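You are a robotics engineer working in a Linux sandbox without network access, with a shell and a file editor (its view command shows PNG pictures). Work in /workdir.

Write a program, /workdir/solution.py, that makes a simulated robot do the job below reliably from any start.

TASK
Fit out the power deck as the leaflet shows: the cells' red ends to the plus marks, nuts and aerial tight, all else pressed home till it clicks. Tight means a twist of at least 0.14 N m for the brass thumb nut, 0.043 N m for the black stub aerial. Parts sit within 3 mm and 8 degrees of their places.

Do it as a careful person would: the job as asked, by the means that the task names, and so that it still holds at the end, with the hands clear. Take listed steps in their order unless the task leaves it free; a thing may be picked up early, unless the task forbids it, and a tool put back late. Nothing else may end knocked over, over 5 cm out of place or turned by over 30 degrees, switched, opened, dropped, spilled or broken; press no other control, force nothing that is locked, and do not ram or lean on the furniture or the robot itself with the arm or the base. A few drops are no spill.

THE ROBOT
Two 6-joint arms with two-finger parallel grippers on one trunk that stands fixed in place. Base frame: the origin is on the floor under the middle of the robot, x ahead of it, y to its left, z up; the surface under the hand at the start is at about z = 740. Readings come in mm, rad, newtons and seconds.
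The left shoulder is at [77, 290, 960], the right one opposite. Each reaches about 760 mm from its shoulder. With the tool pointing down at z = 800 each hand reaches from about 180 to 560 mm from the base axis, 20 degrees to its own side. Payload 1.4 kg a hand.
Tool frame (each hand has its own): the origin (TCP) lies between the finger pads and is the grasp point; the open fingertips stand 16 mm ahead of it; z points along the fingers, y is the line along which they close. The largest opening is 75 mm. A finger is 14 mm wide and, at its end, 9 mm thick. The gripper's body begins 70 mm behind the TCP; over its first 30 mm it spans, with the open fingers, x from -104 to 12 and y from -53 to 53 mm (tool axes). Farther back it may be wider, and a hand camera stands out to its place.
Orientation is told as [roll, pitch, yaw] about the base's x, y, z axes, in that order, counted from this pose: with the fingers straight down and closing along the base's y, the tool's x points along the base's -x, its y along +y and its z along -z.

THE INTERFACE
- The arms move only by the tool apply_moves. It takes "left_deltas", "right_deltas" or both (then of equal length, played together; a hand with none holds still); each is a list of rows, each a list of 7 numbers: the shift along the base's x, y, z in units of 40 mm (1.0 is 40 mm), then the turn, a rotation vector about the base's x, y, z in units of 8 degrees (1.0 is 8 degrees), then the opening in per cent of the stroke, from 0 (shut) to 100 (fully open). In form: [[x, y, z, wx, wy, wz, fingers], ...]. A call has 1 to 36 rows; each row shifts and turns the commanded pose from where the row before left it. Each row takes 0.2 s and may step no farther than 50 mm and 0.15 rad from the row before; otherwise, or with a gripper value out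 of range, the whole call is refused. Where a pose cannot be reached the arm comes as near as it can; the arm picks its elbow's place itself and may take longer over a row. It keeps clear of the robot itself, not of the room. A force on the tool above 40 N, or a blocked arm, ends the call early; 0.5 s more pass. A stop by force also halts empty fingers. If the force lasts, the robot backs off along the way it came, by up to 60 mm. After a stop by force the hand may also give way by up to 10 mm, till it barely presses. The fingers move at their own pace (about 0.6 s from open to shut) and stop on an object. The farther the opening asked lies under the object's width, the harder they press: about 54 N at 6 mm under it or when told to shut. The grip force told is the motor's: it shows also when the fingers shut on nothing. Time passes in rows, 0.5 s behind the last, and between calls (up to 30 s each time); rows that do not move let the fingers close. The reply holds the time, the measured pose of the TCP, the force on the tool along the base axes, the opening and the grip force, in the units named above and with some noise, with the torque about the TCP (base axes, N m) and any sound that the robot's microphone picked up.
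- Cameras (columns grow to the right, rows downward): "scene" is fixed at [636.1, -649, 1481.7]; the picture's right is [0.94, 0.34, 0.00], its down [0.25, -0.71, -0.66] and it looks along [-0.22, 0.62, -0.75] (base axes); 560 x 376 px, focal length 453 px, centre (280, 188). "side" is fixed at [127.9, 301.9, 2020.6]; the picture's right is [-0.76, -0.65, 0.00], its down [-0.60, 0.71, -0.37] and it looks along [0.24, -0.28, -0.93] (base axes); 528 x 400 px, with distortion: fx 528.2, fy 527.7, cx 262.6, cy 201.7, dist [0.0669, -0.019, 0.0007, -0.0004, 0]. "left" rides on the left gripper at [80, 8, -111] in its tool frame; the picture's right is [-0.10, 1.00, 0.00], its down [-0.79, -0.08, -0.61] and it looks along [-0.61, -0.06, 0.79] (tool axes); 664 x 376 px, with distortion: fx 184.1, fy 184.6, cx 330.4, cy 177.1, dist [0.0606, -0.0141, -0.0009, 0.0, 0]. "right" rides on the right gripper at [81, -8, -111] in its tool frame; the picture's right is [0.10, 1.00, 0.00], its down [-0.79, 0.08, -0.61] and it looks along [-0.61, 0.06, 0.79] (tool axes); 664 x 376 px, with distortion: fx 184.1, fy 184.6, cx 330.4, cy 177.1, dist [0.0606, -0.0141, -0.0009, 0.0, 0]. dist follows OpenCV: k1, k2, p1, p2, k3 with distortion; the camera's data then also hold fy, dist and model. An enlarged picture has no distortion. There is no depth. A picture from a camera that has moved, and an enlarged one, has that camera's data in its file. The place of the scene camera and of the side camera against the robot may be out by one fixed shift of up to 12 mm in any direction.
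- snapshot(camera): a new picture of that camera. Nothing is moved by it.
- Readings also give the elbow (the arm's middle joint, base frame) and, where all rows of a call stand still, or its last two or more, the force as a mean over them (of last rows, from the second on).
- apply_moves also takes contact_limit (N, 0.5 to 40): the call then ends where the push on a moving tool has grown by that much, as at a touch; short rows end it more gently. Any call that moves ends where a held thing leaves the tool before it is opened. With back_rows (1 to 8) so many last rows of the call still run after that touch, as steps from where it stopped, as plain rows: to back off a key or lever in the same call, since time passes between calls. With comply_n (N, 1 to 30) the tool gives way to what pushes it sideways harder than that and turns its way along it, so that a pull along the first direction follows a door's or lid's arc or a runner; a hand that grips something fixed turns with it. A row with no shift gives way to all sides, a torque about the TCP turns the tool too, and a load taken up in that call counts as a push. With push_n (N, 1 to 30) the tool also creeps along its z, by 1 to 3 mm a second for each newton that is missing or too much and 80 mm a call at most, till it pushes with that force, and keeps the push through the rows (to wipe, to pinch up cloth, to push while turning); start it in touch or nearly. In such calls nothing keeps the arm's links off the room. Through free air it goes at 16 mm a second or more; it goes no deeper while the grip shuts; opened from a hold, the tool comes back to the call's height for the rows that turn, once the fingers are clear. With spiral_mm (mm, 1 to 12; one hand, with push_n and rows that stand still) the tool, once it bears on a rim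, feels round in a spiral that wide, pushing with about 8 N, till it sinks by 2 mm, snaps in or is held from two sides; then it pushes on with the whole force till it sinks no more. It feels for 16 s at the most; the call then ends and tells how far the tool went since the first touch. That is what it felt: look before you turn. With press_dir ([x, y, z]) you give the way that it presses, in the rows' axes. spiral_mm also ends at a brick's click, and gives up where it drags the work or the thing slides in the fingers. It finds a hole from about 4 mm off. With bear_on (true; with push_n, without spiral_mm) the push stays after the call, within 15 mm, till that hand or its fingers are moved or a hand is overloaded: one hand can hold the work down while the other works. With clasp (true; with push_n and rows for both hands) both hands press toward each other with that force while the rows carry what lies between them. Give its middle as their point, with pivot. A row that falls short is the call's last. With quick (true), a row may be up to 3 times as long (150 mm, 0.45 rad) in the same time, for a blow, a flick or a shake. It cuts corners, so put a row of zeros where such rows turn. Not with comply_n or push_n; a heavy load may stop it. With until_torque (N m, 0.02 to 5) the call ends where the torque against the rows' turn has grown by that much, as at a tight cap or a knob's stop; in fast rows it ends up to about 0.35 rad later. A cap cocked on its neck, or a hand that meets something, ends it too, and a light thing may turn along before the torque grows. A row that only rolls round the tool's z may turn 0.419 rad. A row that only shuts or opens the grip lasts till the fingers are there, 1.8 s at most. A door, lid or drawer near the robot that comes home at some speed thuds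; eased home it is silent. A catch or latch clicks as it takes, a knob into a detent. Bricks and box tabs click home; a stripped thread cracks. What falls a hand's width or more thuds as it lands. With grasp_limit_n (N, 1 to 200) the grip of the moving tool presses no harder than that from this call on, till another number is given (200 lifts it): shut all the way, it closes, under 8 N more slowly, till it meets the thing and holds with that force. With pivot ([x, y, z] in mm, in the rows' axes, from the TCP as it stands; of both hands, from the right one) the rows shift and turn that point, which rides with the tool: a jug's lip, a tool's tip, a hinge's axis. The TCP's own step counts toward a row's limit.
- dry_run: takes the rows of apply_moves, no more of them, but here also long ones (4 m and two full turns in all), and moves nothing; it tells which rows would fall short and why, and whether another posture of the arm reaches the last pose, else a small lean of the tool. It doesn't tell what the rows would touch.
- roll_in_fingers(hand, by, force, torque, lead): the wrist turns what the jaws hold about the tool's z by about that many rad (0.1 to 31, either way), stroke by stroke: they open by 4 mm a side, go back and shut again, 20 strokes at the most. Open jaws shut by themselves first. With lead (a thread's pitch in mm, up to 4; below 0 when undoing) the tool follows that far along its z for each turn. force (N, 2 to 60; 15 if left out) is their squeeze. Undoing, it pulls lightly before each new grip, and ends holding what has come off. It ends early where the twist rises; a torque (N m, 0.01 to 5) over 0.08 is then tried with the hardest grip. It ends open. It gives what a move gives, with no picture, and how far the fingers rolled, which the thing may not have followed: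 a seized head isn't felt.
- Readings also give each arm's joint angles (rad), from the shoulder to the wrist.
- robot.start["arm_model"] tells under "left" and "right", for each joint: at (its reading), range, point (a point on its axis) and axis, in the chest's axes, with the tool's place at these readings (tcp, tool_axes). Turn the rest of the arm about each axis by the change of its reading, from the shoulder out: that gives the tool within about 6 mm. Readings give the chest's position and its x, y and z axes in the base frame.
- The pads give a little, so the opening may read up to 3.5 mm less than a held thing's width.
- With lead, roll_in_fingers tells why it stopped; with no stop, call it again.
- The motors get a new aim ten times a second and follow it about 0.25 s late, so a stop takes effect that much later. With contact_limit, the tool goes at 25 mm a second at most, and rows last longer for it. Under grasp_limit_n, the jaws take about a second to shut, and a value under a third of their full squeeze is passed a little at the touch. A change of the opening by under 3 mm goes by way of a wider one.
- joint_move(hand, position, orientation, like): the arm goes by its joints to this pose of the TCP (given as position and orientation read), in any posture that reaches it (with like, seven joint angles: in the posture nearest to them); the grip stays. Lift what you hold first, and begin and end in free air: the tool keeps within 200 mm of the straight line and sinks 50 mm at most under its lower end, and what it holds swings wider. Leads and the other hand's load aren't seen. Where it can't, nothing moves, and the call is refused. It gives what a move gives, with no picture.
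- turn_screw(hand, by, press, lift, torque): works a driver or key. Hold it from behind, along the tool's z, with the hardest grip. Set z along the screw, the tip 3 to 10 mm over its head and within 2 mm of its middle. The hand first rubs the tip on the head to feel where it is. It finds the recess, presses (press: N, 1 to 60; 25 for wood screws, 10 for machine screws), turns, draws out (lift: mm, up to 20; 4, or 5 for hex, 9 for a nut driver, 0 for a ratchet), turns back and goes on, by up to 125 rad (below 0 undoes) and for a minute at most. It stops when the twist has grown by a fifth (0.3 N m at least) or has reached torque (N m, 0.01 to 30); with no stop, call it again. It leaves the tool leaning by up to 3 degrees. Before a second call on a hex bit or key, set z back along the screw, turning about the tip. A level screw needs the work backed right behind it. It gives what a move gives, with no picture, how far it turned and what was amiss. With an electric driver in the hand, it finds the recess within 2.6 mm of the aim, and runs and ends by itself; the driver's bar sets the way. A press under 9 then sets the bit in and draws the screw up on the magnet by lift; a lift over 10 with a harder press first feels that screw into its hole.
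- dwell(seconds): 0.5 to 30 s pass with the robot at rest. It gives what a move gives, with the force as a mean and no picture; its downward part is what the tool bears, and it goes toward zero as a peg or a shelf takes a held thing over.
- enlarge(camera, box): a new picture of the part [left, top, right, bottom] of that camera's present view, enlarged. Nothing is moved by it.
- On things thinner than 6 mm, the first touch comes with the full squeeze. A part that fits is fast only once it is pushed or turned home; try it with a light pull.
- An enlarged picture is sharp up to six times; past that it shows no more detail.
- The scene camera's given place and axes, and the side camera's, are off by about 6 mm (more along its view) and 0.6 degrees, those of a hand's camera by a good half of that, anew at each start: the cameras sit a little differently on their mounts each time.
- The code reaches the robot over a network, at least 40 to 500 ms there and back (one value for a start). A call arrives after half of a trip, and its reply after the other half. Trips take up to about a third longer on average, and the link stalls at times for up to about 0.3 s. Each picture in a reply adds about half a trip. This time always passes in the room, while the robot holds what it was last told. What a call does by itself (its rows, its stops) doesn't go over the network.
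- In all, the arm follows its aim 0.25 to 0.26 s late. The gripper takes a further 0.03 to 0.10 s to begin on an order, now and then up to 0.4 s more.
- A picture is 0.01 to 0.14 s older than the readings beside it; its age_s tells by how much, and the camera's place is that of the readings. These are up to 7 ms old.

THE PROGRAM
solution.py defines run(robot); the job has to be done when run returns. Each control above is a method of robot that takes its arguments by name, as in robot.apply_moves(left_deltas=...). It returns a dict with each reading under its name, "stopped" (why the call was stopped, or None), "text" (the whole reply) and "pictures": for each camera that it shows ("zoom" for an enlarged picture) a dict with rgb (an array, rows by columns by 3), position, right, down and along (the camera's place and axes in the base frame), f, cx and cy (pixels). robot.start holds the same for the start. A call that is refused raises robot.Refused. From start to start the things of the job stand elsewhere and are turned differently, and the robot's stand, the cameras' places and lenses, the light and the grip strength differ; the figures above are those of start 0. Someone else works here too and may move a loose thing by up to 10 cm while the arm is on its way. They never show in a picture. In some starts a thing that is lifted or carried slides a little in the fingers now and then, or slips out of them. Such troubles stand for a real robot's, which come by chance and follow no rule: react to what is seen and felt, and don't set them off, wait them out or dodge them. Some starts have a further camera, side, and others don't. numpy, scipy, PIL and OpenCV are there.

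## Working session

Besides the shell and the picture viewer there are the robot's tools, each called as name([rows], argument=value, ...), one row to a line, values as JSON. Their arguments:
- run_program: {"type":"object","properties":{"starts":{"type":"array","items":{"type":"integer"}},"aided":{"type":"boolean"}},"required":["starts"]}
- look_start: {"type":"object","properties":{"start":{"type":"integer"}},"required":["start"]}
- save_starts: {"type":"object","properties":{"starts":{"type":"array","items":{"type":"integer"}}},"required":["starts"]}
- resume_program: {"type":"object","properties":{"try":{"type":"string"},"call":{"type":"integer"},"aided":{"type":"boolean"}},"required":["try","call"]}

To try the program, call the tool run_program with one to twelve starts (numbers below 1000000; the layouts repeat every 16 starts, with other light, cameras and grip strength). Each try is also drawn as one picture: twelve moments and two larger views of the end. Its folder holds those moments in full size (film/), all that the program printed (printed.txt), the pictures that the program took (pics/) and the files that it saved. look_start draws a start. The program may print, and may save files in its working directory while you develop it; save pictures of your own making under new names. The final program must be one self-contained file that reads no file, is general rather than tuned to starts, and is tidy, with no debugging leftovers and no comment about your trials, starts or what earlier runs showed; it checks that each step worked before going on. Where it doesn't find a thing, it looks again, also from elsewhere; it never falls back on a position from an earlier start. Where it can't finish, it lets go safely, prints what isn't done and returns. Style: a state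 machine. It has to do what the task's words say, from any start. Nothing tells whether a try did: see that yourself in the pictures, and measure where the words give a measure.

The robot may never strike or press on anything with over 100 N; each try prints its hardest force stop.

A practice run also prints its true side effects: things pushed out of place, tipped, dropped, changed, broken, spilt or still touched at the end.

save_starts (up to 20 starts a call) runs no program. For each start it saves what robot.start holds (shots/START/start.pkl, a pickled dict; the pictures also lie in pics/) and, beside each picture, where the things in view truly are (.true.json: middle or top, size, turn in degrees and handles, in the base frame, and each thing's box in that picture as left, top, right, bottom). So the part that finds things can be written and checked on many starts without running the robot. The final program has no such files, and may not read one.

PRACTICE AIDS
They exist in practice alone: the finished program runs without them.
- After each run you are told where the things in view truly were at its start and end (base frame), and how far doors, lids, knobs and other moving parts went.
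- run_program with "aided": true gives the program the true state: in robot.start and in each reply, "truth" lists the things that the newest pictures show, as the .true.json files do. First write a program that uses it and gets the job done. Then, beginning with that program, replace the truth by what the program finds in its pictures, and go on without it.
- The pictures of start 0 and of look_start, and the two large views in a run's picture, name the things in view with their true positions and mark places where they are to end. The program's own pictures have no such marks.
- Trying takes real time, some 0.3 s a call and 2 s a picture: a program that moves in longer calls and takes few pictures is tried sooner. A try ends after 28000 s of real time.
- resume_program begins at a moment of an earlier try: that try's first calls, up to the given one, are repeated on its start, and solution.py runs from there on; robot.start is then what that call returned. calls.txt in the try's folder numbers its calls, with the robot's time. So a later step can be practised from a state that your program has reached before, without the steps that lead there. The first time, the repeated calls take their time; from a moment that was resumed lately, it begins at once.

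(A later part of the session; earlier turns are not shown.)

run_program(starts=[484,389,410,430,503,492,459,447,471,412,499,506], aided=true)

```text
start 484: the program ran to its end; ended at 1722 s after 904 calls; force stops 0; side effects: none; picture: runs/025_start484/film.png
truly, at the start (base frame, mm): green main board middle [484.0, 146.0, 755.0], turned -95.0 degrees; brass thumb nut middle [310.0, 152.0, 749.0], turned -113.0 degrees; brass thumb nut middle [397.0, 208.0, 749.0], turned -12.0 degrees; teal round cell middle [564.0, -22.0, 749.0], turned 90.0 degrees; teal round cell middle [577.0, 214.0, 749.0], turned 121.0 degrees; orange cell clamp middle [430.0, -310.0, 745.0], turned -82.0 degrees; finned motor driver middle [218.0, -23.0, 750.0], turned -17.0 degrees; finned motor driver middle [467.0, -209.0, 750.0], turned -37.0 degrees; green charger module middle [388.0, -194.0, 748.0], turned -147.0 degrees; red fuse middle [422.0, -44.0, 743.0], turned -12.0 degrees; blue fuse middle [590.0, -301.0, 743.0], turned -144.0 degrees; black relay middle [245.0, -204.0, 752.0], turned -175.0 degrees; grey radio receiver middle [420.0, 94.0, 750.0], turned 91.0 degrees; black stub aerial middle [589.0, -186.0, 771.0], turned 164.0 degrees; yellow arming link middle [430.0, -107.0, 756.0], turned 41.0 degrees; black mudguard middle [275.0, -405.0, 750.0], turned -88.0 degrees
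truly, at the end (base frame, mm): green main board middle [349.0, -56.0, 762.0], turned -91.0 degrees; brass thumb nut middle [330.0, -4.0, 768.0], turned -129.0 degrees; brass thumb nut middle [330.0, -108.0, 768.0], turned 177.0 degrees; teal round cell middle [347.0, 56.0, 763.0], turned -90.0 degrees; teal round cell middle [313.0, 56.0, 762.0], turned -90.0 degrees; orange cell clamp middle [330.0, 78.0, 778.0], turned -90.0 degrees; finned motor driver middle [364.0, -12.0, 769.0], turned -91.0 degrees; finned motor driver middle [363.0, -42.0, 769.0], turned -91.0 degrees; green charger module middle [363.0, -83.0, 767.0], turned -91.0 degrees; red fuse middle [333.0, -30.0, 768.0], turned 89.0 degrees; blue fuse middle [333.0, -52.0, 768.0], turned -91.0 degrees; black relay middle [332.0, -78.0, 772.0], turned -91.0 degrees; grey radio receiver middle [297.0, -40.0, 760.0], turned -92.0 degrees; black stub aerial middle [297.0, -49.0, 795.0], turned 149.0 degrees; yellow arming link middle [297.0, -84.0, 766.0], turned 90.0 degrees; black mudguard middle [275.0, -405.0, 750.0], turned -88.0 degrees
board: in place
thumb nut: tight at 0.35 N m
thumb nut: tight at 0.30 N m
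cell: clicked home
cell: clicked home
clamp: clicked home
charger: clicked home
driver: clicked home
driver: clicked home
blue fuse: clicked home
red fuse: clicked home
relay: clicked home
receiver: clicked home
arming link: clicked home
aerial: tight at 0.17 N m
receiver: clicked home
END None 0

start 389: the program ran to its end; ended at 2051 s after 942 calls; force stops 0; side effects: none; picture: runs/025_start389/film.png
truly, at the start (base frame, mm): green main board middle [591.0, 189.0, 755.0], turned -103.0 degrees; brass thumb nut middle [394.0, 212.0, 749.0], turned -27.0 degrees; brass thumb nut middle [645.0, 38.0, 749.0], turned -102.0 degrees; teal round cell middle [474.0, -123.0, 749.0], turned -96.0 degrees; teal round cell middle [290.0, 59.0, 749.0], turned -76.0 degrees; orange cell clamp middle [404.0, -213.0, 745.0], turned 166.0 degrees; finned motor driver middle [466.0, -26.0, 750.0], turned 167.0 degrees; finned motor driver middle [610.0, -224.0, 750.0], turned -137.0 degrees; green charger module middle [316.0, -124.0, 748.0], turned -4.0 degrees; red fuse middle [544.0, -259.0, 743.0], turned -61.0 degrees; blue fuse middle [496.0, 145.0, 743.0], turned -130.0 degrees; black relay middle [289.0, 123.0, 752.0], turned 117.0 degrees; grey radio receiver middle [346.0, 273.0, 750.0], turned 32.0 degrees; black stub aerial middle [561.0, -152.0, 771.0], turned 161.0 degrees; yellow arming link middle [652.0, -56.0, 756.0], turned -117.0 degrees; cream power deck middle [380.0, 40.0, 761.0], turned -90.0 degrees
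truly, at the end (base frame, mm): green main board middle [398.0, -6.0, 762.0], turned -90.0 degrees; brass thumb nut middle [380.0, 46.0, 768.0], turned -1.0 degrees; brass thumb nut middle [380.0, -58.0, 768.0], turned -113.0 degrees; teal round cell middle [363.0, 106.0, 763.0], turned -90.0 degrees; teal round cell middle [397.0, 106.0, 763.0], turned -90.0 degrees; orange cell clamp middle [380.0, 128.0, 778.0], turned -90.0 degrees; finned motor driver middle [412.0, 38.0, 769.0], turned 90.0 degrees; finned motor driver middle [412.0, 8.0, 769.0], turned -91.0 degrees; green charger module middle [412.0, -33.0, 767.0], turned -90.0 degrees; red fuse middle [382.0, 20.0, 769.0], turned -90.0 degrees; blue fuse middle [382.0, -2.0, 769.0], turned 89.0 degrees; black relay middle [381.0, -27.0, 772.0], turned -90.0 degrees; grey radio receiver middle [347.0, 10.0, 760.0], turned -92.0 degrees; black stub aerial middle [347.0, 1.0, 795.0], turned 79.0 degrees; yellow arming link middle [347.0, -34.0, 766.0], turned -91.0 degrees; pickup rear right wheel middle [352.0, -494.0, 766.0], turned to 0.0 degrees (shut 0.0, open 360.0)
truly, parts that move: pickup rear right wheel turns from 0 (shut) to 360 (open) degrees: 0 at the start, 0 to 0 on the way, 0 at the end
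board: in place
trouble: a part slipped out of the fingers
thumb nut: tight at 0.34 N m
thumb nut: tight at 0.28 N m
cell: clicked home
cell: clicked home
clamp: clicked home
charger: clicked home
driver: clicked home
driver: clicked home
blue fuse: clicked home
red fuse: clicked home
trouble: dropped on purpose
relay: clicked home
receiver: clicked home
arming link: clicked home
aerial: tight at 0.14 N m
receiver: clicked home
END None 0

start 410: the program ran to its end; ended at 1749 s after 857 calls; force stops 0; side effects: none; picture: runs/025_start410/film.png
truly, at the start (base frame, mm): green main board middle [576.0, 51.0, 755.0], turned -91.0 degrees; brass thumb nut middle [210.0, -40.0, 749.0], turned -157.0 degrees; brass thumb nut middle [219.0, 200.0, 749.0], turned -18.0 degrees; teal round cell middle [454.0, -204.0, 749.0], turned 135.0 degrees; teal round cell middle [327.0, 201.0, 749.0], turned -3.0 degrees; orange cell clamp middle [576.0, -78.0, 745.0], turned -166.0 degrees; finned motor driver middle [380.0, -183.0, 750.0], turned -165.0 degrees; finned motor driver middle [422.0, -112.0, 750.0], turned -1.0 degrees; green charger module middle [249.0, -277.0, 748.0], turned -177.0 degrees; red fuse middle [284.0, -223.0, 743.0], turned 129.0 degrees; blue fuse middle [474.0, -283.0, 743.0], turned 83.0 degrees; black relay middle [428.0, -333.0, 752.0], turned 106.0 degrees; grey radio receiver middle [246.0, 129.0, 750.0], turned 2.0 degrees; black stub aerial middle [531.0, -104.0, 771.0], turned -170.0 degrees; yellow arming link middle [610.0, -315.0, 756.0], turned 177.0 degrees; cream power deck middle [330.0, -10.0, 761.0], turned -90.0 degrees
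truly, at the end (base frame, mm): green main board middle [349.0, -57.0, 762.0], turned -90.0 degrees; brass thumb nut middle [330.0, -108.0, 768.0], turned -106.0 degrees; brass thumb nut middle [330.0, -4.0, 768.0], turned -105.0 degrees; teal round cell middle [347.0, 56.0, 763.0], turned -90.0 degrees; teal round cell middle [313.0, 56.0, 762.0], turned -90.0 degrees; orange cell clamp middle [330.0, 78.0, 778.0], turned -90.0 degrees; finned motor driver middle [364.0, -43.0, 769.0], turned -91.0 degrees; finned motor driver middle [364.0, -13.0, 769.0], turned 90.0 degrees; green charger module middle [363.0, -83.0, 767.0], turned -90.0 degrees; red fuse middle [334.0, -31.0, 769.0], turned -90.0 degrees; blue fuse middle [333.0, -53.0, 769.0], turned -90.0 degrees; black relay middle [332.0, -79.0, 772.0], turned 90.0 degrees; grey radio receiver middle [297.0, -40.0, 760.0], turned -92.0 degrees; black stub aerial middle [297.0, -49.0, 795.0], turned -145.0 degrees; yellow arming link middle [297.0, -84.0, 766.0], turned -91.0 degrees; black mudguard middle [275.0, -405.0, 750.0], turned -88.0 degrees
truly, parts that move: pickup rear left wheel turns from 0 (shut) to 360 (open) degrees: 0 at the start, 0 to 0 on the way, 0 at the end
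board: in place
thumb nut: tight at 0.31 N m
thumb nut: tight at 0.32 N m
cell: clicked home
cell: clicked home
clamp: clicked home
charger: clicked home
trouble: dropped on purpose
driver: clicked home
driver: clicked home
blue fuse: clicked home
red fuse: clicked home
relay: clicked home
receiver: clicked home
arming link: clicked home
trouble: dropped on purpose
aerial: tight at 0.16 N m
receiver: clicked home
END None 0

start 430: the program ran to its end; ended at 1806 s after 969 calls; force stops 0; side effects: none; picture: runs/025_start430/film.png
truly, at the start (base frame, mm): green main board middle [527.0, 151.0, 755.0], turned -101.0 degrees; brass thumb nut middle [343.0, 290.0, 749.0], turned -79.0 degrees; brass thumb nut middle [647.0, 239.0, 749.0], turned 72.0 degrees; teal round cell middle [365.0, -216.0, 749.0], turned -142.0 degrees; teal round cell middle [499.0, -58.0, 757.0], turned 74.0 degrees; orange cell clamp middle [583.0, 19.0, 745.0], turned -18.0 degrees; finned motor driver middle [643.0, -13.0, 750.0], turned 105.0 degrees; finned motor driver middle [471.0, -159.0, 750.0], turned -129.0 degrees; green charger module middle [294.0, -82.0, 748.0], turned -48.0 degrees; red fuse middle [590.0, 286.0, 743.0], turned 92.0 degrees; blue fuse middle [358.0, 233.0, 743.0], turned -18.0 degrees; black relay middle [557.0, -110.0, 752.0], turned -85.0 degrees; grey radio receiver middle [302.0, 188.0, 750.0], turned 70.0 degrees; black stub aerial middle [441.0, -256.0, 771.0], turned -175.0 degrees; yellow arming link middle [289.0, -231.0, 756.0], turned -153.0 degrees; pickup rear right wheel middle [352.0, -494.0, 766.0], turned to 0.0 degrees (shut 0.0, open 360.0)
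truly, at the end (base frame, mm): green main board middle [399.0, -6.0, 762.0], turned -90.0 degrees; brass thumb nut middle [380.0, 46.0, 768.0], turned -112.0 degrees; brass thumb nut middle [380.0, -58.0, 768.0], turned 5.0 degrees; teal round cell middle [363.0, 106.0, 762.0], turned -90.0 degrees; teal round cell middle [397.0, 106.0, 763.0], turned -91.0 degrees; orange cell clamp middle [380.0, 128.0, 778.0], turned -90.0 degrees; finned motor driver middle [413.0, 38.0, 769.0], turned 89.0 degrees; finned motor driver middle [413.0, 8.0, 769.0], turned -90.0 degrees; green charger module middle [412.0, -33.0, 767.0], turned -90.0 degrees; red fuse middle [382.0, 20.0, 769.0], turned 90.0 degrees; blue fuse middle [382.0, -2.0, 770.0], turned 90.0 degrees; black relay middle [381.0, -28.0, 772.0], turned 89.0 degrees; grey radio receiver middle [347.0, 10.0, 760.0], turned -92.0 degrees; black stub aerial middle [347.0, 1.0, 795.0], turned -135.0 degrees; yellow arming link middle [347.0, -34.0, 766.0], turned -90.0 degrees; pickup rear right wheel middle [352.0, -494.0, 766.0], turned to 0.0 degrees (shut 0.0, open 360.0)
truly, parts that move: pickup rear right wheel turns from 0 (shut) to 360 (open) degrees: 0 at the start, 0 to 0 on the way, 0 at the end
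board: in place
thumb nut: tight at 0.34 N m
thumb nut: tight at 0.33 N m
cell: clicked home
cell: clicked home
clamp: clicked home
trouble: dropped on purpose
charger: clicked home
driver: clicked home
driver: clicked home
blue fuse: clicked home
red fuse: clicked home
relay: clicked home
receiver: clicked home
trouble: dropped on purpose
arming link: clicked home
aerial: tight at 0.14 N m
receiver: clicked home
END None 0

start 503: the program ran to its end; ended at 1688 s after 911 calls; force stops 0; side effects: none; picture: runs/025_start503/film.png
truly, at the start (base frame, mm): green main board middle [529.0, 237.0, 755.0], turned -88.0 degrees; brass thumb nut middle [614.0, 165.0, 749.0], turned -109.0 degrees; brass thumb nut middle [276.0, -68.0, 749.0], turned 169.0 degrees; teal round cell middle [408.0, 274.0, 749.0], turned -172.0 degrees; teal round cell middle [472.0, 5.0, 749.0], turned -125.0 degrees; orange cell clamp middle [466.0, -152.0, 745.0], turned -105.0 degrees; finned motor driver middle [308.0, 194.0, 750.0], turned -125.0 degrees; finned motor driver middle [494.0, 142.0, 750.0], turned 48.0 degrees; green charger module middle [610.0, 110.0, 748.0], turned 63.0 degrees; red fuse middle [510.0, -268.0, 743.0], turned 58.0 degrees; blue fuse middle [619.0, -281.0, 743.0], turned -4.0 degrees; black relay middle [599.0, -55.0, 752.0], turned -11.0 degrees; grey radio receiver middle [364.0, 225.0, 750.0], turned 18.0 degrees; black stub aerial middle [551.0, -116.0, 771.0], turned -156.0 degrees; yellow arming link middle [262.0, 78.0, 756.0], turned -175.0 degrees; black mudguard middle [325.0, -355.0, 750.0], turned -88.0 degrees
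truly, at the end (base frame, mm): green main board middle [399.0, -6.0, 762.0], turned -90.0 degrees; brass thumb nut middle [380.0, -58.0, 768.0], turned 104.0 degrees; brass thumb nut middle [380.0, 46.0, 768.0], turned 99.0 degrees; teal round cell middle [363.0, 106.0, 763.0], turned -90.0 degrees; teal round cell middle [397.0, 106.0, 762.0], turned -90.0 degrees; orange cell clamp middle [380.0, 128.0, 778.0], turned -90.0 degrees; finned motor driver middle [413.0, 8.0, 769.0], turned -90.0 degrees; finned motor driver middle [413.0, 38.0, 769.0], turned 89.0 degrees; green charger module middle [413.0, -32.0, 767.0], turned -90.0 degrees; red fuse middle [383.0, 20.0, 769.0], turned 90.0 degrees; blue fuse middle [383.0, -2.0, 769.0], turned 90.0 degrees; black relay middle [382.0, -27.0, 772.0], turned 89.0 degrees; grey radio receiver middle [347.0, 10.0, 760.0], turned -92.0 degrees; black stub aerial middle [347.0, 1.0, 795.0], turned 125.0 degrees; yellow arming link middle [347.0, -34.0, 766.0], turned -90.0 degrees; pickup rear right wheel middle [352.0, -494.0, 766.0], turned to 0.0 degrees (shut 0.0, open 360.0)
truly, parts that move: pickup rear right wheel turns from 0 (shut) to 360 (open) degrees: 0 at the start, 0 to 0 on the way, 0 at the end
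board: in place
thumb nut: tight at 0.33 N m
thumb nut: tight at 0.31 N m
cell: clicked home
cell: clicked home
clamp: clicked home
charger: clicked home
driver: clicked home
driver: clicked home
blue fuse: clicked home
red fuse: clicked home
relay: clicked home
receiver: clicked home
arming link: clicked home
aerial: tight at 0.14 N m
receiver: clicked home
END None 0

start 492: the program ran to its end; ended at 1729 s after 830 calls; force stops 0; side effects: none; picture: runs/025_start492/film.png
truly, at the start (base frame, mm): green main board middle [346.0, 536.0, 755.0], turned -35.0 degrees; brass thumb nut middle [227.0, 423.0, 749.0], turned -40.0 degrees; brass thumb nut middle [362.0, 421.0, 749.0], turned 17.0 degrees; teal round cell middle [679.0, 172.0, 749.0], turned 157.0 degrees; teal round cell middle [518.0, 431.0, 749.0], turned -62.0 degrees; orange cell clamp middle [521.0, 243.0, 745.0], turned -6.0 degrees; finned motor driver middle [509.0, 104.0, 750.0], turned 30.0 degrees; finned motor driver middle [431.0, 110.0, 750.0], turned 2.0 degrees; green charger module middle [397.0, 65.0, 748.0], turned -108.0 degrees; red fuse middle [221.0, 364.0, 743.0], turned 121.0 degrees; blue fuse middle [480.0, 408.0, 743.0], turned 31.0 degrees; black relay middle [658.0, 301.0, 752.0], turned -48.0 degrees; grey radio receiver middle [234.0, 227.0, 750.0], turned 47.0 degrees; black stub aerial middle [577.0, 378.0, 771.0], turned -140.0 degrees; yellow arming link middle [609.0, 126.0, 756.0], turned -21.0 degrees; board rest middle [346.0, 536.0, 745.0], turned -35.0 degrees
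truly, at the end (base frame, mm): green main board middle [393.0, 243.0, 762.0], turned -45.0 degrees; brass thumb nut middle [415.0, 192.0, 768.0], turned -81.0 degrees; brass thumb nut middle [342.0, 266.0, 768.0], turned -92.0 degrees; teal round cell middle [312.0, 321.0, 762.0], turned -45.0 degrees; teal round cell middle [288.0, 297.0, 763.0], turned -45.0 degrees; orange cell clamp middle [284.0, 324.0, 778.0], turned -45.0 degrees; finned motor driver middle [393.0, 262.0, 769.0], turned 134.0 degrees; finned motor driver middle [372.0, 284.0, 769.0], turned 134.0 degrees; green charger module middle [421.0, 234.0, 767.0], turned -46.0 degrees; red fuse middle [363.0, 250.0, 769.0], turned 135.0 degrees; blue fuse middle [379.0, 234.0, 768.0], turned 134.0 degrees; black relay middle [396.0, 215.0, 772.0], turned -45.0 degrees; grey radio receiver middle [344.0, 217.0, 760.0], turned -47.0 degrees; black stub aerial middle [350.0, 211.0, 795.0], turned 85.0 degrees; yellow arming link middle [375.0, 186.0, 766.0], turned -45.0 degrees; board rest middle [346.0, 536.0, 745.0], turned -35.0 degrees
board: in place
thumb nut: tight at 0.35 N m
thumb nut: tight at 0.33 N m
cell: clicked home
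cell: clicked home
clamp: clicked home
charger: clicked home
driver: clicked home
driver: clicked home
blue fuse: clicked home
red fuse: clicked home
relay: clicked home
receiver: clicked home
arming link: clicked home
aerial: tight at 0.17 N m
receiver: clicked home
END None 0

start 459: the program ran to its end; ended at 1921 s after 1032 calls; force stops 2, the hardest at 40 N; side effects: none; picture: runs/025_start459/film.png
truly, at the start (base frame, mm): green main board middle [448.0, 207.0, 755.0], turned -82.0 degrees; brass thumb nut middle [232.0, -158.0, 749.0], turned 78.0 degrees; brass thumb nut middle [528.0, 125.0, 749.0], turned 84.0 degrees; teal round cell middle [265.0, 166.0, 749.0], turned 88.0 degrees; teal round cell middle [287.0, 246.0, 749.0], turned -161.0 degrees; orange cell clamp middle [588.0, -295.0, 745.0], turned -57.0 degrees; finned motor driver middle [550.0, -207.0, 750.0], turned 170.0 degrees; finned motor driver middle [420.0, -284.0, 750.0], turned -79.0 degrees; green charger module middle [280.0, -219.0, 748.0], turned 136.0 degrees; red fuse middle [353.0, -203.0, 743.0], turned -129.0 degrees; blue fuse middle [426.0, 67.0, 743.0], turned 76.0 degrees; black relay middle [558.0, -50.0, 752.0], turned 64.0 degrees; grey radio receiver middle [522.0, 187.0, 750.0], turned -143.0 degrees; black stub aerial middle [395.0, -222.0, 771.0], turned 159.0 degrees; yellow arming link middle [561.0, -90.0, 756.0], turned -29.0 degrees; board rest middle [448.0, 207.0, 745.0], turned -82.0 degrees
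truly, at the end (base frame, mm): green main board middle [349.0, -56.0, 762.0], turned -91.0 degrees; brass thumb nut middle [330.0, -4.0, 768.0], turned 63.0 degrees; brass thumb nut middle [330.0, -108.0, 768.0], turned -31.0 degrees; teal round cell middle [313.0, 56.0, 763.0], turned -90.0 degrees; teal round cell middle [347.0, 56.0, 763.0], turned -90.0 degrees; orange cell clamp middle [330.0, 78.0, 778.0], turned -90.0 degrees; finned motor driver middle [363.0, -12.0, 769.0], turned -91.0 degrees; finned motor driver middle [363.0, -42.0, 769.0], turned -91.0 degrees; green charger module middle [363.0, -83.0, 767.0], turned -90.0 degrees; red fuse middle [333.0, -30.0, 769.0], turned -90.0 degrees; blue fuse middle [333.0, -52.0, 768.0], turned 90.0 degrees; black relay middle [332.0, -78.0, 771.0], turned 89.0 degrees; grey radio receiver middle [297.0, -40.0, 760.0], turned -92.0 degrees; black stub aerial middle [297.0, -49.0, 795.0], turned 168.0 degrees; yellow arming link middle [297.0, -84.0, 766.0], turned 90.0 degrees; black mudguard middle [275.0, -405.0, 750.0], turned -88.0 degrees
board: in place
trouble: dropped on purpose
trouble: stopped in row 1 (left hand): the force on the tool passed its limit at 40 N (the readings are from after the stop); the commanded pose is now the measured one
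thumb nut: tight at 0.30 N m
thumb nut: tight at 0.32 N m
cell: clicked home
cell: clicked home
clamp: clicked home
trouble: stopped in row 1 (right hand): the force on the tool passed its limit at 40 N (the readings are from after the stop); the commanded pose is now the measured one
charger: clicked home
trouble: dropped on purpose
driver: clicked home
driver: clicked home
blue fuse: clicked home
red fuse: clicked home
relay: clicked home
receiver: clicked home
arming link: clicked home
aerial: tight at 0.18 N m
receiver: clicked home
END None 0

start 447: the program ran to its end; ended at 3487 s after 1693 calls; force stops 0; side effects: none; picture: runs/025_start447/film.png
truly, at the start (base frame, mm): green main board middle [402.0, 209.0, 755.0], turned -85.0 degrees; brass thumb nut middle [319.0, 165.0, 749.0], turned 16.0 degrees; brass thumb nut middle [272.0, 229.0, 749.0], turned -51.0 degrees; teal round cell middle [449.0, 105.0, 749.0], turned -1.0 degrees; teal round cell middle [426.0, -81.0, 749.0], turned 82.0 degrees; orange cell clamp middle [363.0, -296.0, 745.0], turned -6.0 degrees; finned motor driver middle [242.0, 16.0, 750.0], turned 108.0 degrees; finned motor driver middle [260.0, 122.0, 750.0], turned -87.0 degrees; green charger module middle [386.0, -205.0, 748.0], turned -160.0 degrees; red fuse middle [677.0, -209.0, 743.0], turned 173.0 degrees; blue fuse middle [519.0, 125.0, 743.0], turned -172.0 degrees; black relay middle [336.0, -206.0, 752.0], turned 142.0 degrees; grey radio receiver middle [490.0, 241.0, 750.0], turned 31.0 degrees; black stub aerial middle [571.0, -214.0, 771.0], turned 176.0 degrees; yellow arming link middle [464.0, -132.0, 756.0], turned -74.0 degrees; board rest middle [402.0, 209.0, 745.0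], turned -85.0 degrees
truly, at the end (base frame, mm): green main board middle [349.0, -56.0, 762.0], turned -90.0 degrees; brass thumb nut middle [330.0, -4.0, 768.0], turned 9.0 degrees; brass thumb nut middle [330.0, -108.0, 768.0], turned -113.0 degrees; teal round cell middle [313.0, 56.0, 763.0], turned -90.0 degrees; teal round cell middle [347.0, 56.0, 763.0], turned -90.0 degrees; orange cell clamp middle [331.0, 69.0, 780.0], turned 39.0 degrees; finned motor driver middle [363.0, -41.0, 769.0], turned 91.0 degrees; finned motor driver middle [363.0, -11.0, 769.0], turned -90.0 degrees; green charger module middle [363.0, -82.0, 767.0], turned -90.0 degrees; red fuse middle [333.0, -30.0, 769.0], turned -90.0 degrees; blue fuse middle [333.0, -52.0, 769.0], turned 90.0 degrees; black relay middle [332.0, -78.0, 771.0], turned -90.0 degrees; grey radio receiver middle [429.0, -170.0, 751.0], turned 177.0 degrees; black stub aerial middle [330.0, -1.0, 808.0], turned 98.0 degrees; yellow arming link middle [297.0, -84.0, 766.0], turned -90.0 degrees; black mudguard middle [275.0, -405.0, 750.0], turned -88.0 degrees
board: in place
thumb nut: tight at 0.28 N m
thumb nut: tight at 0.35 N m
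cell: clicked home
cell: clicked home
trouble: dropped on purpose
skip: many tries
charger: clicked home
driver: clicked home
driver: clicked home
blue fuse: clicked home
red fuse: clicked home
relay: clicked home
trouble: dropped on purpose
skip: many tries
arming link: clicked home
skip: many tries
END None 0

start 471: the program ran to its end; ended at 3081 s after 1101 calls; force stops 0; side effects: none; picture: runs/025_start471/film.png
truly, at the start (base frame, mm): green main board middle [529.0, 237.0, 755.0], turned -88.0 degrees; brass thumb nut middle [614.0, 165.0, 749.0], turned -110.0 degrees; brass thumb nut middle [276.0, -68.0, 749.0], turned 169.0 degrees; teal round cell middle [408.0, 273.0, 749.0], turned -172.0 degrees; teal round cell middle [472.0, 5.0, 749.0], turned -125.0 degrees; orange cell clamp middle [466.0, -152.0, 745.0], turned -105.0 degrees; finned motor driver middle [309.0, 194.0, 750.0], turned -125.0 degrees; finned motor driver middle [494.0, 142.0, 750.0], turned 48.0 degrees; green charger module middle [610.0, 110.0, 748.0], turned 63.0 degrees; red fuse middle [509.0, -268.0, 743.0], turned 58.0 degrees; blue fuse middle [619.0, -281.0, 743.0], turned -4.0 degrees; black relay middle [599.0, -55.0, 752.0], turned -11.0 degrees; grey radio receiver middle [365.0, 225.0, 750.0], turned 18.0 degrees; black stub aerial middle [551.0, -116.0, 771.0], turned -156.0 degrees; yellow arming link middle [262.0, 78.0, 756.0], turned -175.0 degrees; black mudguard middle [325.0, -355.0, 750.0], turned -88.0 degrees
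truly, at the end (base frame, mm): green main board middle [399.0, -6.0, 762.0], turned -90.0 degrees; brass thumb nut middle [380.0, -58.0, 768.0], turned 112.0 degrees; brass thumb nut middle [380.0, 46.0, 768.0], turned 93.0 degrees; teal round cell middle [363.0, 106.0, 763.0], turned -90.0 degrees; teal round cell middle [397.0, 106.0, 762.0], turned -90.0 degrees; orange cell clamp middle [380.0, 128.0, 778.0], turned -90.0 degrees; finned motor driver middle [413.0, 8.0, 769.0], turned -90.0 degrees; finned motor driver middle [413.0, 38.0, 769.0], turned 90.0 degrees; green charger module middle [413.0, -32.0, 767.0], turned -90.0 degrees; red fuse middle [383.0, 20.0, 769.0], turned -90.0 degrees; blue fuse middle [383.0, -2.0, 769.0], turned 90.0 degrees; black relay middle [382.0, -28.0, 772.0], turned -90.0 degrees; grey radio receiver middle [347.0, 10.0, 760.0], turned -92.0 degrees; black stub aerial middle [347.0, 1.0, 795.0], turned 122.0 degrees; yellow arming link middle [347.0, -34.0, 766.0], turned -90.0 degrees; pickup rear right wheel middle [352.0, -494.0, 766.0], turned to 0.0 degrees (shut 0.0, open 360.0)
truly, parts that move: pickup rear right wheel turns from 0 (shut) to 360 (open) degrees: 0 at the start, 0 to 0 on the way, 0 at the end; pickup rear left wheel turns from 0 (shut) to 360 (open) degrees: 0 at the start, 0 to 0 on the way, 0 at the end
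board: in place
thumb nut: tight at 0.30 N m
thumb nut: tight at 0.36 N m
cell: clicked home
cell: clicked home
clamp: clicked home
charger: clicked home
driver: clicked home
driver: clicked home
blue fuse: clicked home
trouble: dropped on purpose
red fuse: clicked home
trouble: dropped on purpose
relay: clicked home
receiver: clicked home
arming link: clicked home
aerial: tight at 0.13 N m
receiver: clicked home
END None 0

start 412: the program ran to its end; ended at 2908 s after 1353 calls; force stops 0; side effects: none; picture: runs/025_start412/film.png
truly, at the start (base frame, mm): green main board middle [346.0, 536.0, 755.0], turned -35.0 degrees; brass thumb nut middle [227.0, 423.0, 749.0], turned -40.0 degrees; brass thumb nut middle [362.0, 421.0, 749.0], turned 17.0 degrees; teal round cell middle [679.0, 172.0, 749.0], turned 157.0 degrees; teal round cell middle [518.0, 431.0, 749.0], turned -62.0 degrees; orange cell clamp middle [521.0, 243.0, 745.0], turned -6.0 degrees; finned motor driver middle [509.0, 104.0, 750.0], turned 30.0 degrees; finned motor driver middle [431.0, 110.0, 750.0], turned 2.0 degrees; green charger module middle [397.0, 65.0, 748.0], turned -108.0 degrees; red fuse middle [221.0, 364.0, 743.0], turned 121.0 degrees; blue fuse middle [480.0, 408.0, 743.0], turned 31.0 degrees; black relay middle [658.0, 301.0, 752.0], turned -48.0 degrees; grey radio receiver middle [234.0, 227.0, 750.0], turned 47.0 degrees; black stub aerial middle [577.0, 378.0, 771.0], turned -140.0 degrees; yellow arming link middle [609.0, 126.0, 756.0], turned -21.0 degrees; cream power deck middle [346.0, 262.0, 761.0], turned -45.0 degrees
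truly, at the end (base frame, mm): green main board middle [393.0, 242.0, 762.0], turned -45.0 degrees; brass thumb nut middle [416.0, 192.0, 768.0], turned -73.0 degrees; brass thumb nut middle [342.0, 266.0, 768.0], turned -48.0 degrees; teal round cell middle [312.0, 320.0, 763.0], turned -45.0 degrees; teal round cell middle [288.0, 296.0, 762.0], turned -45.0 degrees; orange cell clamp middle [521.0, 243.0, 745.0], turned -6.0 degrees; finned motor driver middle [372.0, 283.0, 769.0], turned 135.0 degrees; finned motor driver middle [393.0, 262.0, 769.0], turned -45.0 degrees; green charger module middle [422.0, 233.0, 767.0], turned -46.0 degrees; red fuse middle [363.0, 249.0, 770.0], turned 135.0 degrees; blue fuse middle [379.0, 234.0, 769.0], turned 135.0 degrees; black relay middle [397.0, 215.0, 771.0], turned -45.0 degrees; grey radio receiver middle [344.0, 217.0, 760.0], turned -47.0 degrees; black stub aerial middle [351.0, 210.0, 795.0], turned -68.0 degrees; yellow arming link middle [375.0, 186.0, 766.0], turned -45.0 degrees; board rest middle [346.0, 536.0, 745.0], turned -35.0 degrees
board: in place
thumb nut: tight at 0.33 N m
thumb nut: tight at 0.29 N m
cell: clicked home
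cell: clicked home
skip: many tries
charger: clicked home
trouble: dropped on purpose
driver: clicked home
driver: clicked home
blue fuse: clicked home
red fuse: clicked home
relay: clicked home
receiver: clicked home
arming link: clicked home
trouble: dropped on purpose
aerial: tight at 0.13 N m
receiver: clicked home
END None 0

start 499: the program ran to its end; ended at 1658 s after 862 calls; force stops 0; side effects: none; picture: runs/025_start499/film.png
truly, at the start (base frame, mm): green main board middle [505.0, 181.0, 755.0], turned -86.0 degrees; brass thumb nut middle [218.0, 82.0, 749.0], turned 26.0 degrees; brass thumb nut middle [567.0, 0.0, 749.0], turned -50.0 degrees; teal round cell middle [251.0, 202.0, 749.0], turned 69.0 degrees; teal round cell middle [343.0, 189.0, 749.0], turned 100.0 degrees; orange cell clamp middle [568.0, -309.0, 745.0], turned -58.0 degrees; finned motor driver middle [531.0, -180.0, 750.0], turned -93.0 degrees; finned motor driver middle [463.0, -328.0, 750.0], turned 107.0 degrees; green charger module middle [343.0, -208.0, 748.0], turned -140.0 degrees; red fuse middle [275.0, -260.0, 743.0], turned -60.0 degrees; blue fuse middle [443.0, -172.0, 743.0], turned -101.0 degrees; black relay middle [428.0, 84.0, 752.0], turned 143.0 degrees; grey radio receiver middle [408.0, 177.0, 750.0], turned -106.0 degrees; black stub aerial middle [595.0, -117.0, 771.0], turned -169.0 degrees; yellow arming link middle [423.0, -10.0, 756.0], turned -72.0 degrees; black mudguard middle [275.0, -405.0, 750.0], turned -88.0 degrees
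truly, at the end (base frame, mm): green main board middle [349.0, -57.0, 762.0], turned -90.0 degrees; brass thumb nut middle [330.0, -4.0, 768.0], turned 69.0 degrees; brass thumb nut middle [330.0, -108.0, 768.0], turned -68.0 degrees; teal round cell middle [347.0, 56.0, 762.0], turned -91.0 degrees; teal round cell middle [313.0, 56.0, 763.0], turned -90.0 degrees; orange cell clamp middle [330.0, 78.0, 778.0], turned -90.0 degrees; finned motor driver middle [364.0, -13.0, 769.0], turned 89.0 degrees; finned motor driver middle [363.0, -43.0, 769.0], turned 89.0 degrees; green charger module middle [363.0, -83.0, 767.0], turned -90.0 degrees; red fuse middle [333.0, -31.0, 769.0], turned 90.0 degrees; blue fuse middle [333.0, -53.0, 769.0], turned -90.0 degrees; black relay middle [332.0, -79.0, 771.0], turned 89.0 degrees; grey radio receiver middle [297.0, -40.0, 760.0], turned -92.0 degrees; black stub aerial middle [297.0, -49.0, 795.0], turned -33.0 degrees; yellow arming link middle [297.0, -84.0, 766.0], turned -90.0 degrees; black mudguard middle [275.0, -405.0, 750.0], turned -88.0 degrees
truly, parts that move: pickup rear left wheel turns from 0 (shut) to 360 (open) degrees: 0 at the start, 0 to 0 on the way, 0 at the end
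board: in place
thumb nut: tight at 0.30 N m
thumb nut: tight at 0.35 N m
cell: clicked home
cell: clicked home
clamp: clicked home
charger: clicked home
driver: clicked home
driver: clicked home
blue fuse: clicked home
red fuse: clicked home
relay: clicked home
receiver: clicked home
arming link: clicked home
aerial: tight at 0.14 N m
receiver: clicked home
END None 0

start 506: the program ran to its end; ended at 2100 s after 979 calls; force stops 0; side effects: none; picture: runs/025_start506/film.png
truly, at the start (base frame, mm): green main board middle [576.0, 51.0, 755.0], turned -91.0 degrees; brass thumb nut middle [210.0, -40.0, 749.0], turned -157.0 degrees; brass thumb nut middle [219.0, 200.0, 749.0], turned -18.0 degrees; teal round cell middle [454.0, -204.0, 749.0], turned 135.0 degrees; teal round cell middle [327.0, 201.0, 749.0], turned -3.0 degrees; orange cell clamp middle [576.0, -78.0, 745.0], turned -166.0 degrees; finned motor driver middle [380.0, -183.0, 750.0], turned -165.0 degrees; finned motor driver middle [422.0, -112.0, 750.0], turned -1.0 degrees; green charger module middle [249.0, -277.0, 748.0], turned -177.0 degrees; red fuse middle [284.0, -223.0, 743.0], turned 129.0 degrees; blue fuse middle [474.0, -283.0, 743.0], turned 83.0 degrees; black relay middle [428.0, -333.0, 752.0], turned 106.0 degrees; grey radio receiver middle [246.0, 129.0, 750.0], turned 2.0 degrees; black stub aerial middle [531.0, -104.0, 771.0], turned -170.0 degrees; yellow arming link middle [610.0, -315.0, 756.0], turned 177.0 degrees; cream power deck middle [330.0, -10.0, 761.0], turned -90.0 degrees
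truly, at the end (base frame, mm): green main board middle [350.0, -56.0, 762.0], turned -90.0 degrees; brass thumb nut middle [330.0, -108.0, 768.0], turned -166.0 degrees; brass thumb nut middle [330.0, -4.0, 768.0], turned -127.0 degrees; teal round cell middle [347.0, 56.0, 762.0], turned -90.0 degrees; teal round cell middle [313.0, 56.0, 763.0], turned -90.0 degrees; orange cell clamp middle [330.0, 78.0, 778.0], turned -90.0 degrees; finned motor driver middle [364.0, -12.0, 769.0], turned 90.0 degrees; finned motor driver middle [364.0, -42.0, 769.0], turned -90.0 degrees; green charger module middle [363.0, -83.0, 767.0], turned -90.0 degrees; red fuse middle [334.0, -30.0, 769.0], turned -90.0 degrees; blue fuse middle [334.0, -52.0, 768.0], turned -90.0 degrees; black relay middle [333.0, -78.0, 772.0], turned 89.0 degrees; grey radio receiver middle [297.0, -40.0, 760.0], turned -92.0 degrees; black stub aerial middle [297.0, -49.0, 795.0], turned -51.0 degrees; yellow arming link middle [297.0, -84.0, 766.0], turned -91.0 degrees; black mudguard middle [275.0, -405.0, 750.0], turned -88.0 degrees
board: in place
thumb nut: tight at 0.33 N m
thumb nut: tight at 0.30 N m
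cell: clicked home
cell: clicked home
clamp: clicked home
charger: clicked home
driver: clicked home
driver: clicked home
blue fuse: clicked home
red fuse: clicked home
relay: clicked home
receiver: clicked home
arming link: clicked home
aerial: tight at 0.14 N m
receiver: clicked home
END None 0
```

```bash
cd /workdir; cat dev/end.py | head -30; python3 dev/end.py $(ls runs | grep ^025); grep -h "^0 env" runs/025_*/dbg.txt | head -3; for d in runs/025_*; do echo $d $(grep -h " cpu [0-9.]* {" $d/dbg.txt | cut -c1-330); done
```

```text
# last known truth of each run, deck-relative, plus sounds
import sys; sys.path.insert(0,'/workdir/dev')
from data import *
import collections
for run in sys.argv[1:]:
    cs=calls(run); H=collections.Counter(); last=None; he=0
    for n,name,kw,r,dt in cs:
        if r.get('heard'):
            he+=name=='enlarge'
            for s in r['heard'].split(', '): H[s]+=1
        if r.get('truth') and name=='enlarge' and len(r['truth'])>12: last=n,r['truth']
    print(run,dict(H),'in pictures:',he, last and (last[0],' '.join('%s:%d'%(t['name'].split()[-1][:5],t['tilt']) for t in last[1] if t['tilt']>2 and 'cell' not in t['name'])))
025_start389 {'snap': 12, 'pop': 1} in pictures: 0 (940, 'relay:3')
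025_start410 {'snap': 13, 'pop': 2} in pictures: 0 (855, '')
025_start412 {'snap': 11, 'pop': 1} in pictures: 0 (1351, '')
025_start430 {'snap': 13, 'pop': 2} in pictures: 0 (967, '')
025_start447 {'snap': 9} in pictures: 0 (1689, 'recei:90')
025_start459 {'snap': 13, 'pop': 2} in pictures: 0 (1030, '')
025_start471 {'snap': 12, 'pop': 1} in pictures: 0 (1099, '')
025_start484 {'snap': 12, 'pop': 1} in pictures: 0 (902, '')
025_start492 {'snap': 12, 'pop': 1} in pictures: 0 (828, '')
025_start499 {'snap': 12, 'pop': 1} in pictures: 0 (860, '')
025_start503 {'snap': 12, 'pop': 1} in pictures: 0 (909, '')
025_start506 {'snap': 12, 'pop': 1} in pictures: 0 (977, '')
runs/025_start389 942 cpu 335.79 {'learn': 4, 'find_deck': 7, '_dump': 3, 'sight': 79, 'route': 9, 'calibrate': 18, 'viewpoint': 2, '__init__': 13, 'find': 69, 'rest': 0, 'fetching': 45, 'approach': 53, 'measure_held': 61, 'inspect': 38, 'set_fitted': 1, 'replan': 0}
runs/025_start410 857 cpu 328.94 {'learn': 4, 'find_deck': 6, '_dump': 3, 'sight': 66, 'route': 9, 'calibrate': 19, 'viewpoint': 2, '__init__': 12, 'find': 114, 'rest': 0, 'fetching': 38, 'approach': 33, 'measure_held': 48, 'inspect': 30, 'set_fitted': 1, 'replan': 0}
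runs/025_start412 1353 cpu 822.77 {'learn': 18, 'find_deck': 21, '_dump': 5, 'sight': 101, 'route': 12, 'calibrate': 16, 'viewpoint': 10, '__init__': 26, 'find': 443, 'rest': 0, 'fetching': 52, 'approach': 63, 'measure_held': 86, 'inspect': 37, 'set_fitted': 1, 'replan': 0}
runs/025_start430 969 cpu 326.73 {'learn': 4, 'find_deck': 6, '_dump': 4, 'sight': 93, 'route': 8, 'calibrate': 19, 'viewpoint': 2, '__init__': 12, 'find': 68, 'rest': 0, 'fetching': 41, 'approach': 47, 'measure_held': 66, 'inspect': 37, 'set_fitted': 1, 'replan': 0}
runs/025_start447 1693 cpu 827.08 {'learn': 19, 'find_deck': 6, '_dump': 11, 'sight': 197, 'route': 17, 'calibrate': 20, 'viewpoint': 3, '__init__': 29, 'find': 175, 'rest': 0, 'fetching': 112, 'approach': 148, 'measure_held': 258, 'inspect': 27, 'set_fitted': 1, 'replan': 2}
runs/025_start459 1032 cpu 366.64 {'learn': 5, 'find_deck': 7, '_dump': 4, 'sight': 85, 'route': 9, 'calibrate': 20, 'viewpoint': 2, '__init__': 13, 'find': 98, 'rest': 0, 'fetching': 51, 'approach': 41, 'measure_held': 56, 'inspect': 42, 'set_fitted': 1, 'replan': 0}
runs/025_start471 1101 cpu 1287.66 {'learn': 5, 'find_deck': 7, '_dump': 4, 'sight': 98, 'route': 9, 'calibrate': 17, 'viewpoint': 6, '__init__': 19, 'find': 966, 'rest': 0, 'fetching': 65, 'approach': 55, 'measure_held': 72, 'inspect': 39, 'set_fitted': 1, 'replan': 0}
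runs/025_start484 904 cpu 301.49 {'learn': 4, 'find_deck': 7, '_dump': 3, 'sight': 85, 'route': 7, 'calibrate': 17, 'viewpoint': 2, '__init__': 12, 'find': 64, 'rest': 0, 'fetching': 39, 'approach': 35, 'measure_held': 74, 'inspect': 29, 'set_fitted': 1, 'replan': 0}
runs/025_start492 830 cpu 284.51 {'learn': 6, 'find_deck': 21, '_dump': 3, 'sight': 71, 'route': 9, 'calibrate': 16, 'viewpoint': 2, '__init__': 11, 'find': 65, 'rest': 0, 'fetching': 25, 'approach': 23, 'measure_held': 63, 'inspect': 34, 'set_fitted': 1, 'replan': 0}
runs/025_start499 862 cpu 325.48 {'learn': 4, 'find_deck': 6, '_dump': 3, 'sight': 62, 'route': 7, 'calibrate': 19, 'viewpoint': 3, '__init__': 12, 'find': 104, 'rest': 0, 'fetching': 44, 'approach': 36, 'measure_held': 51, 'inspect': 26, 'set_fitted': 1, 'replan': 0}
runs/025_start503 911 cpu 307.96 {'learn': 4, 'find_deck': 6, '_dump': 3, 'sight': 85, 'route': 8, 'calibrate': 19, 'viewpoint': 2, '__init__': 11, 'find': 56, 'rest': 0, 'fetching': 41, 'approach': 45, 'measure_held': 71, 'inspect': 31, 'set_fitted': 1, 'replan': 0}
runs/025_start506 979 cpu 434.64 {'learn': 6, 'find_deck': 6, '_dump': 4, 'sight': 91, 'route': 11, 'calibrate': 21, 'viewpoint': 4, '__init__': 16, 'find': 170, 'rest': 0, 'fetching': 37, 'approach': 38, 'measure_held': 63, 'inspect': 43, 'set_fitted': 1, 'replan': 0}
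```

```bash
cd /workdir; python3 dev/sum.py 025_start447 025_start412 025_start459 | cut -c1-1800
```

```text
--- 025_start447 o*10 
 68 boar L0(1.1) @ 93:=0.67/-0.2/F o 
 96 nut L0(0.4) @ 142:=0.61/4.4/F s*10 t*3 196:=0.57/-0.0/T o 
 199 nut L0(2.7) @ 236:=0.78/4.8/F s*5 t*30 s*3 t*3 317:=0.71/0.2/T o 
 321 cell L0(0.1) @ 346:snap 350:=0.86/0.3/T o 
 353 cell L8(4.7)> o 
 375 cell L8(0.1) @ 400:snap 404:=0.69/1.1/T o 
 407 clam R0(0.2) T:pped on purpo o*2 
 424 clam R30(6.9)> o 
 437 clam R30(7.7)> o 
 450 clam R15(7.9)> o 
 463 clam R15(8.2)> o 
 484 clam R30(10.9)> o 
 498 clam R45(11.3)> o 
 512 clam R45(12.0)> o 
 525 clam R15(12.8)> o 
 546 clam R0(0.1) @*8 662:r3> o 
 673 clam R15(1.6) @*10 849:GIVEUP(many tries) o 
 854 char R0(0.5) 874:snap @ 880:=0.91/0.8/T o 
 882 driv L0(0.1) o 
 887 driv L0(0.1) 908:snap @ 914:=0.91/0.4/T o 
 916 driv L0(0.3) @ 954:=0.83/1.9/F 961:snap 964:push 967:=0.8/1.3/T o 
 969 fuse L52(4.4) 984:P 1004:P @ 1030:snap 1034:=0.7/0.9/T o 
 1037 fuse R52(5.7) o 
 1042 fuse R49(6.3) 1059:P @ 1089:snap 1093:=0.77/0.5/T o 
 1095 rela R0(0.2) 
 1097 rela R0(0.2) o 
 1101 rela R150(11.7)> o 
 1124 rela L41(5.0)> o 
 1152 rela L0(0.2) @ 1179:snap 1183:=0.97/0.8/T o 
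 1185 rece L8(1.6) T:pped on purpo o*2 
 1203 rece R135(14.1)> o 
 1209 rece R135(14.1)> o 
 1236 rece L34(6.4)> 
 1239 rece R38(7.1)> 
 1242 rece L41(6.7)> 
 1245 rece R38(7.1)> 
 1248 rece R75(8.2)> 
 1250 rece L41(6.7)> 
 1253 rece R38(7.1)> 
 1256 rece R75(8.2)> 
 1258 rece L41(6.7)> 
 1261 rece R38(7.1)> 
 1264 rece L41(6.7)> 1267:GIVEUP(many tries) o*2 
 1272 link R98(12.5)> o 
 1296 link L38(6.9)> o 
 1322 link R0(0.0) 1345:snap @ 1350:=0.68/0.3/T o 
 1352 aeri R30(4.8)> o 
 1376 aeri L0(1.4) 1453:r0> o 
 1465 aeri L0(1.4) 1527:r3> o 
 1539 aeri L0(1.4) 1620:r0> o 
 1632 aeri L0(1.4) 1689:GIVEUP(many tries)
--- 025_start412 o*17 
 88 boar L0(0.5) @ 113:=0.69/0.1/F o 
 116 nut L0(0.4) @ 152:=0.59/4.4/F s*6 t*29 s*2 t*5 232:=0.69/-0.3/T o 
 235 nut L0(0.4) @ 273:=0.65/4.4/F s*3 t*30 s*10 t*4 372:=0.67/-0.3/T o 
 375 cell L41(4.0)> o 
 379 cell L0(0.1) o 
 390 cell L15(1.7) @ 421:snap 425:=0.83/-0.1/T o 
 427 cell L38(4.0)> o 
 431 cell L41(4.1)> o 
 451 cell L8(0.1) @ 476:snap 480:=0.69/0.5/T o*67 624:GIVEUP(many tries) o 
 626 char L0(0.5) 652:snap @ 658:=0.81/1.0/T o 
 660 driv L0(0.1) T:pped on purpo o*2 
 678 driv L8(0.4) 698:snap @ 703:=0.9/0.4/T o 
 705 driv R30(4.7)> o 
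 710 driv L98(5.0)> o 
 727 driv R41(5.9)> o 
 744 driv L68(6.2)> o 
 775 driv L41(6.1)> o 
 801 driv L0(0.1) 820:snap @ 826:=0.86/0.3/T o 
 828 fuse L90(7.0)> o 
 852 fuse L41(3.6) o*23 
 904 fuse L41(3.6) 920:P @ 950:snap 954:=0.76/1.3/T o 
 956 fuse L15(8.9)> o 
 979 fuse L41(4.0) 992:P @ 1023:snap 1027:=0.92/0.0/T o 
 1029 rela L30(2.9) @ 1063:snap @ 1068:=0.89/0.4/T 1080:push 1083:=0.98/2.1/T o*19 
 1125 rece L8(0.7) 1149:snap @ 1155:=0.7/0.7/T o 
 1157 link L22(1.8) @ 1190:snap 1195:=0.62/-0.3/T o 
 1197 aeri L0(0.1) T:pped on purpo o*3 
 1215 aeri L45(7.2)> o 
 1240 aeri L0(0.1) @ 1290:=0.82/2.9/F 1299:pop s*5 t*18 1340:=0.78/1.3/T 1347:snap 1348:push 1351:=0.66/0.8/T
--- 025_start459 o*7 
 59 boar L8(0.7) @ 84:=0.67/0.3/F o 
 88 nut R0(0.4) T:pped on purpo o*2 
 105 nut L135(13.6)> o 
 131 nut R8(5.2)> o 
 155 nut L0(0.4) @ 193:=0.74/4.7/F s*8 235:=0.71/-0.1/F 243:STOP T:stopped in ro 247:=0.73/0.2/F s*2 t*3 270:=0.6/-0.9/T o 
 273 nut L0(2.8) @ 309:=0.59/3.3/F s*10 t*3 363:=0.71/0.2/T o 
 367 cell L0(0.5) @ 399:snap 403:=0.84/1.2/T o 
 405 cell L0(3.1)> o 
 427 cell L8(0.1) @ 460:snap 464:=0.8/-0.3/T o 
 467 clam R15(3.0) @ 493:snap 495:pop 497:=0.9/0.7/F 504:snap 506:push 509:=0.92/1.8/T o 
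 511 char R0(0.5) 519:STOP T:stopped in ro o 
 523 char R8(2.7) 543:snap @ 549:=0.79/0.2/T o 
 551 driv R0(0.1) T:pped on purpo o*2 
 567 driv R0(0.2) 587:snap @ 592:=0.87/1.6/T o 
 594 driv R82(5.5)> o 
 621 driv R41(6.1)> o 
 648 driv R0(0.1) 669:snap @ 675:=0.86/0.4/T o 
 678 fuse L41(4.1) 695:P @ 733:snap 737:=0.83/0.1/T o 
 740 fuse R56(5.5) 752:P @ 788:snap 792:=0.87/0.3/T o 
 794 rela R30(1.7) @ 816:snap 820:=0.7/2.8/T 832:push 835:=0.97/-1.0/T o 
 838 rece L8(5.1)> o 
 858 rece L0(2.0) 881:snap @ 887:=0.75/0.9/T o 
 890 link R30(2.0) @ 925:=0.62/1.4/F 932:snap 934:push 937:=0.72/-0.5/T o 
 939 aeri R0(0.1) @ 983:pop 987:=0.77/2.3/F s*5 t*2 1019:=0.8/3.1/T 1026:snap 1027:push 1030:=0.55/0.9/T
```

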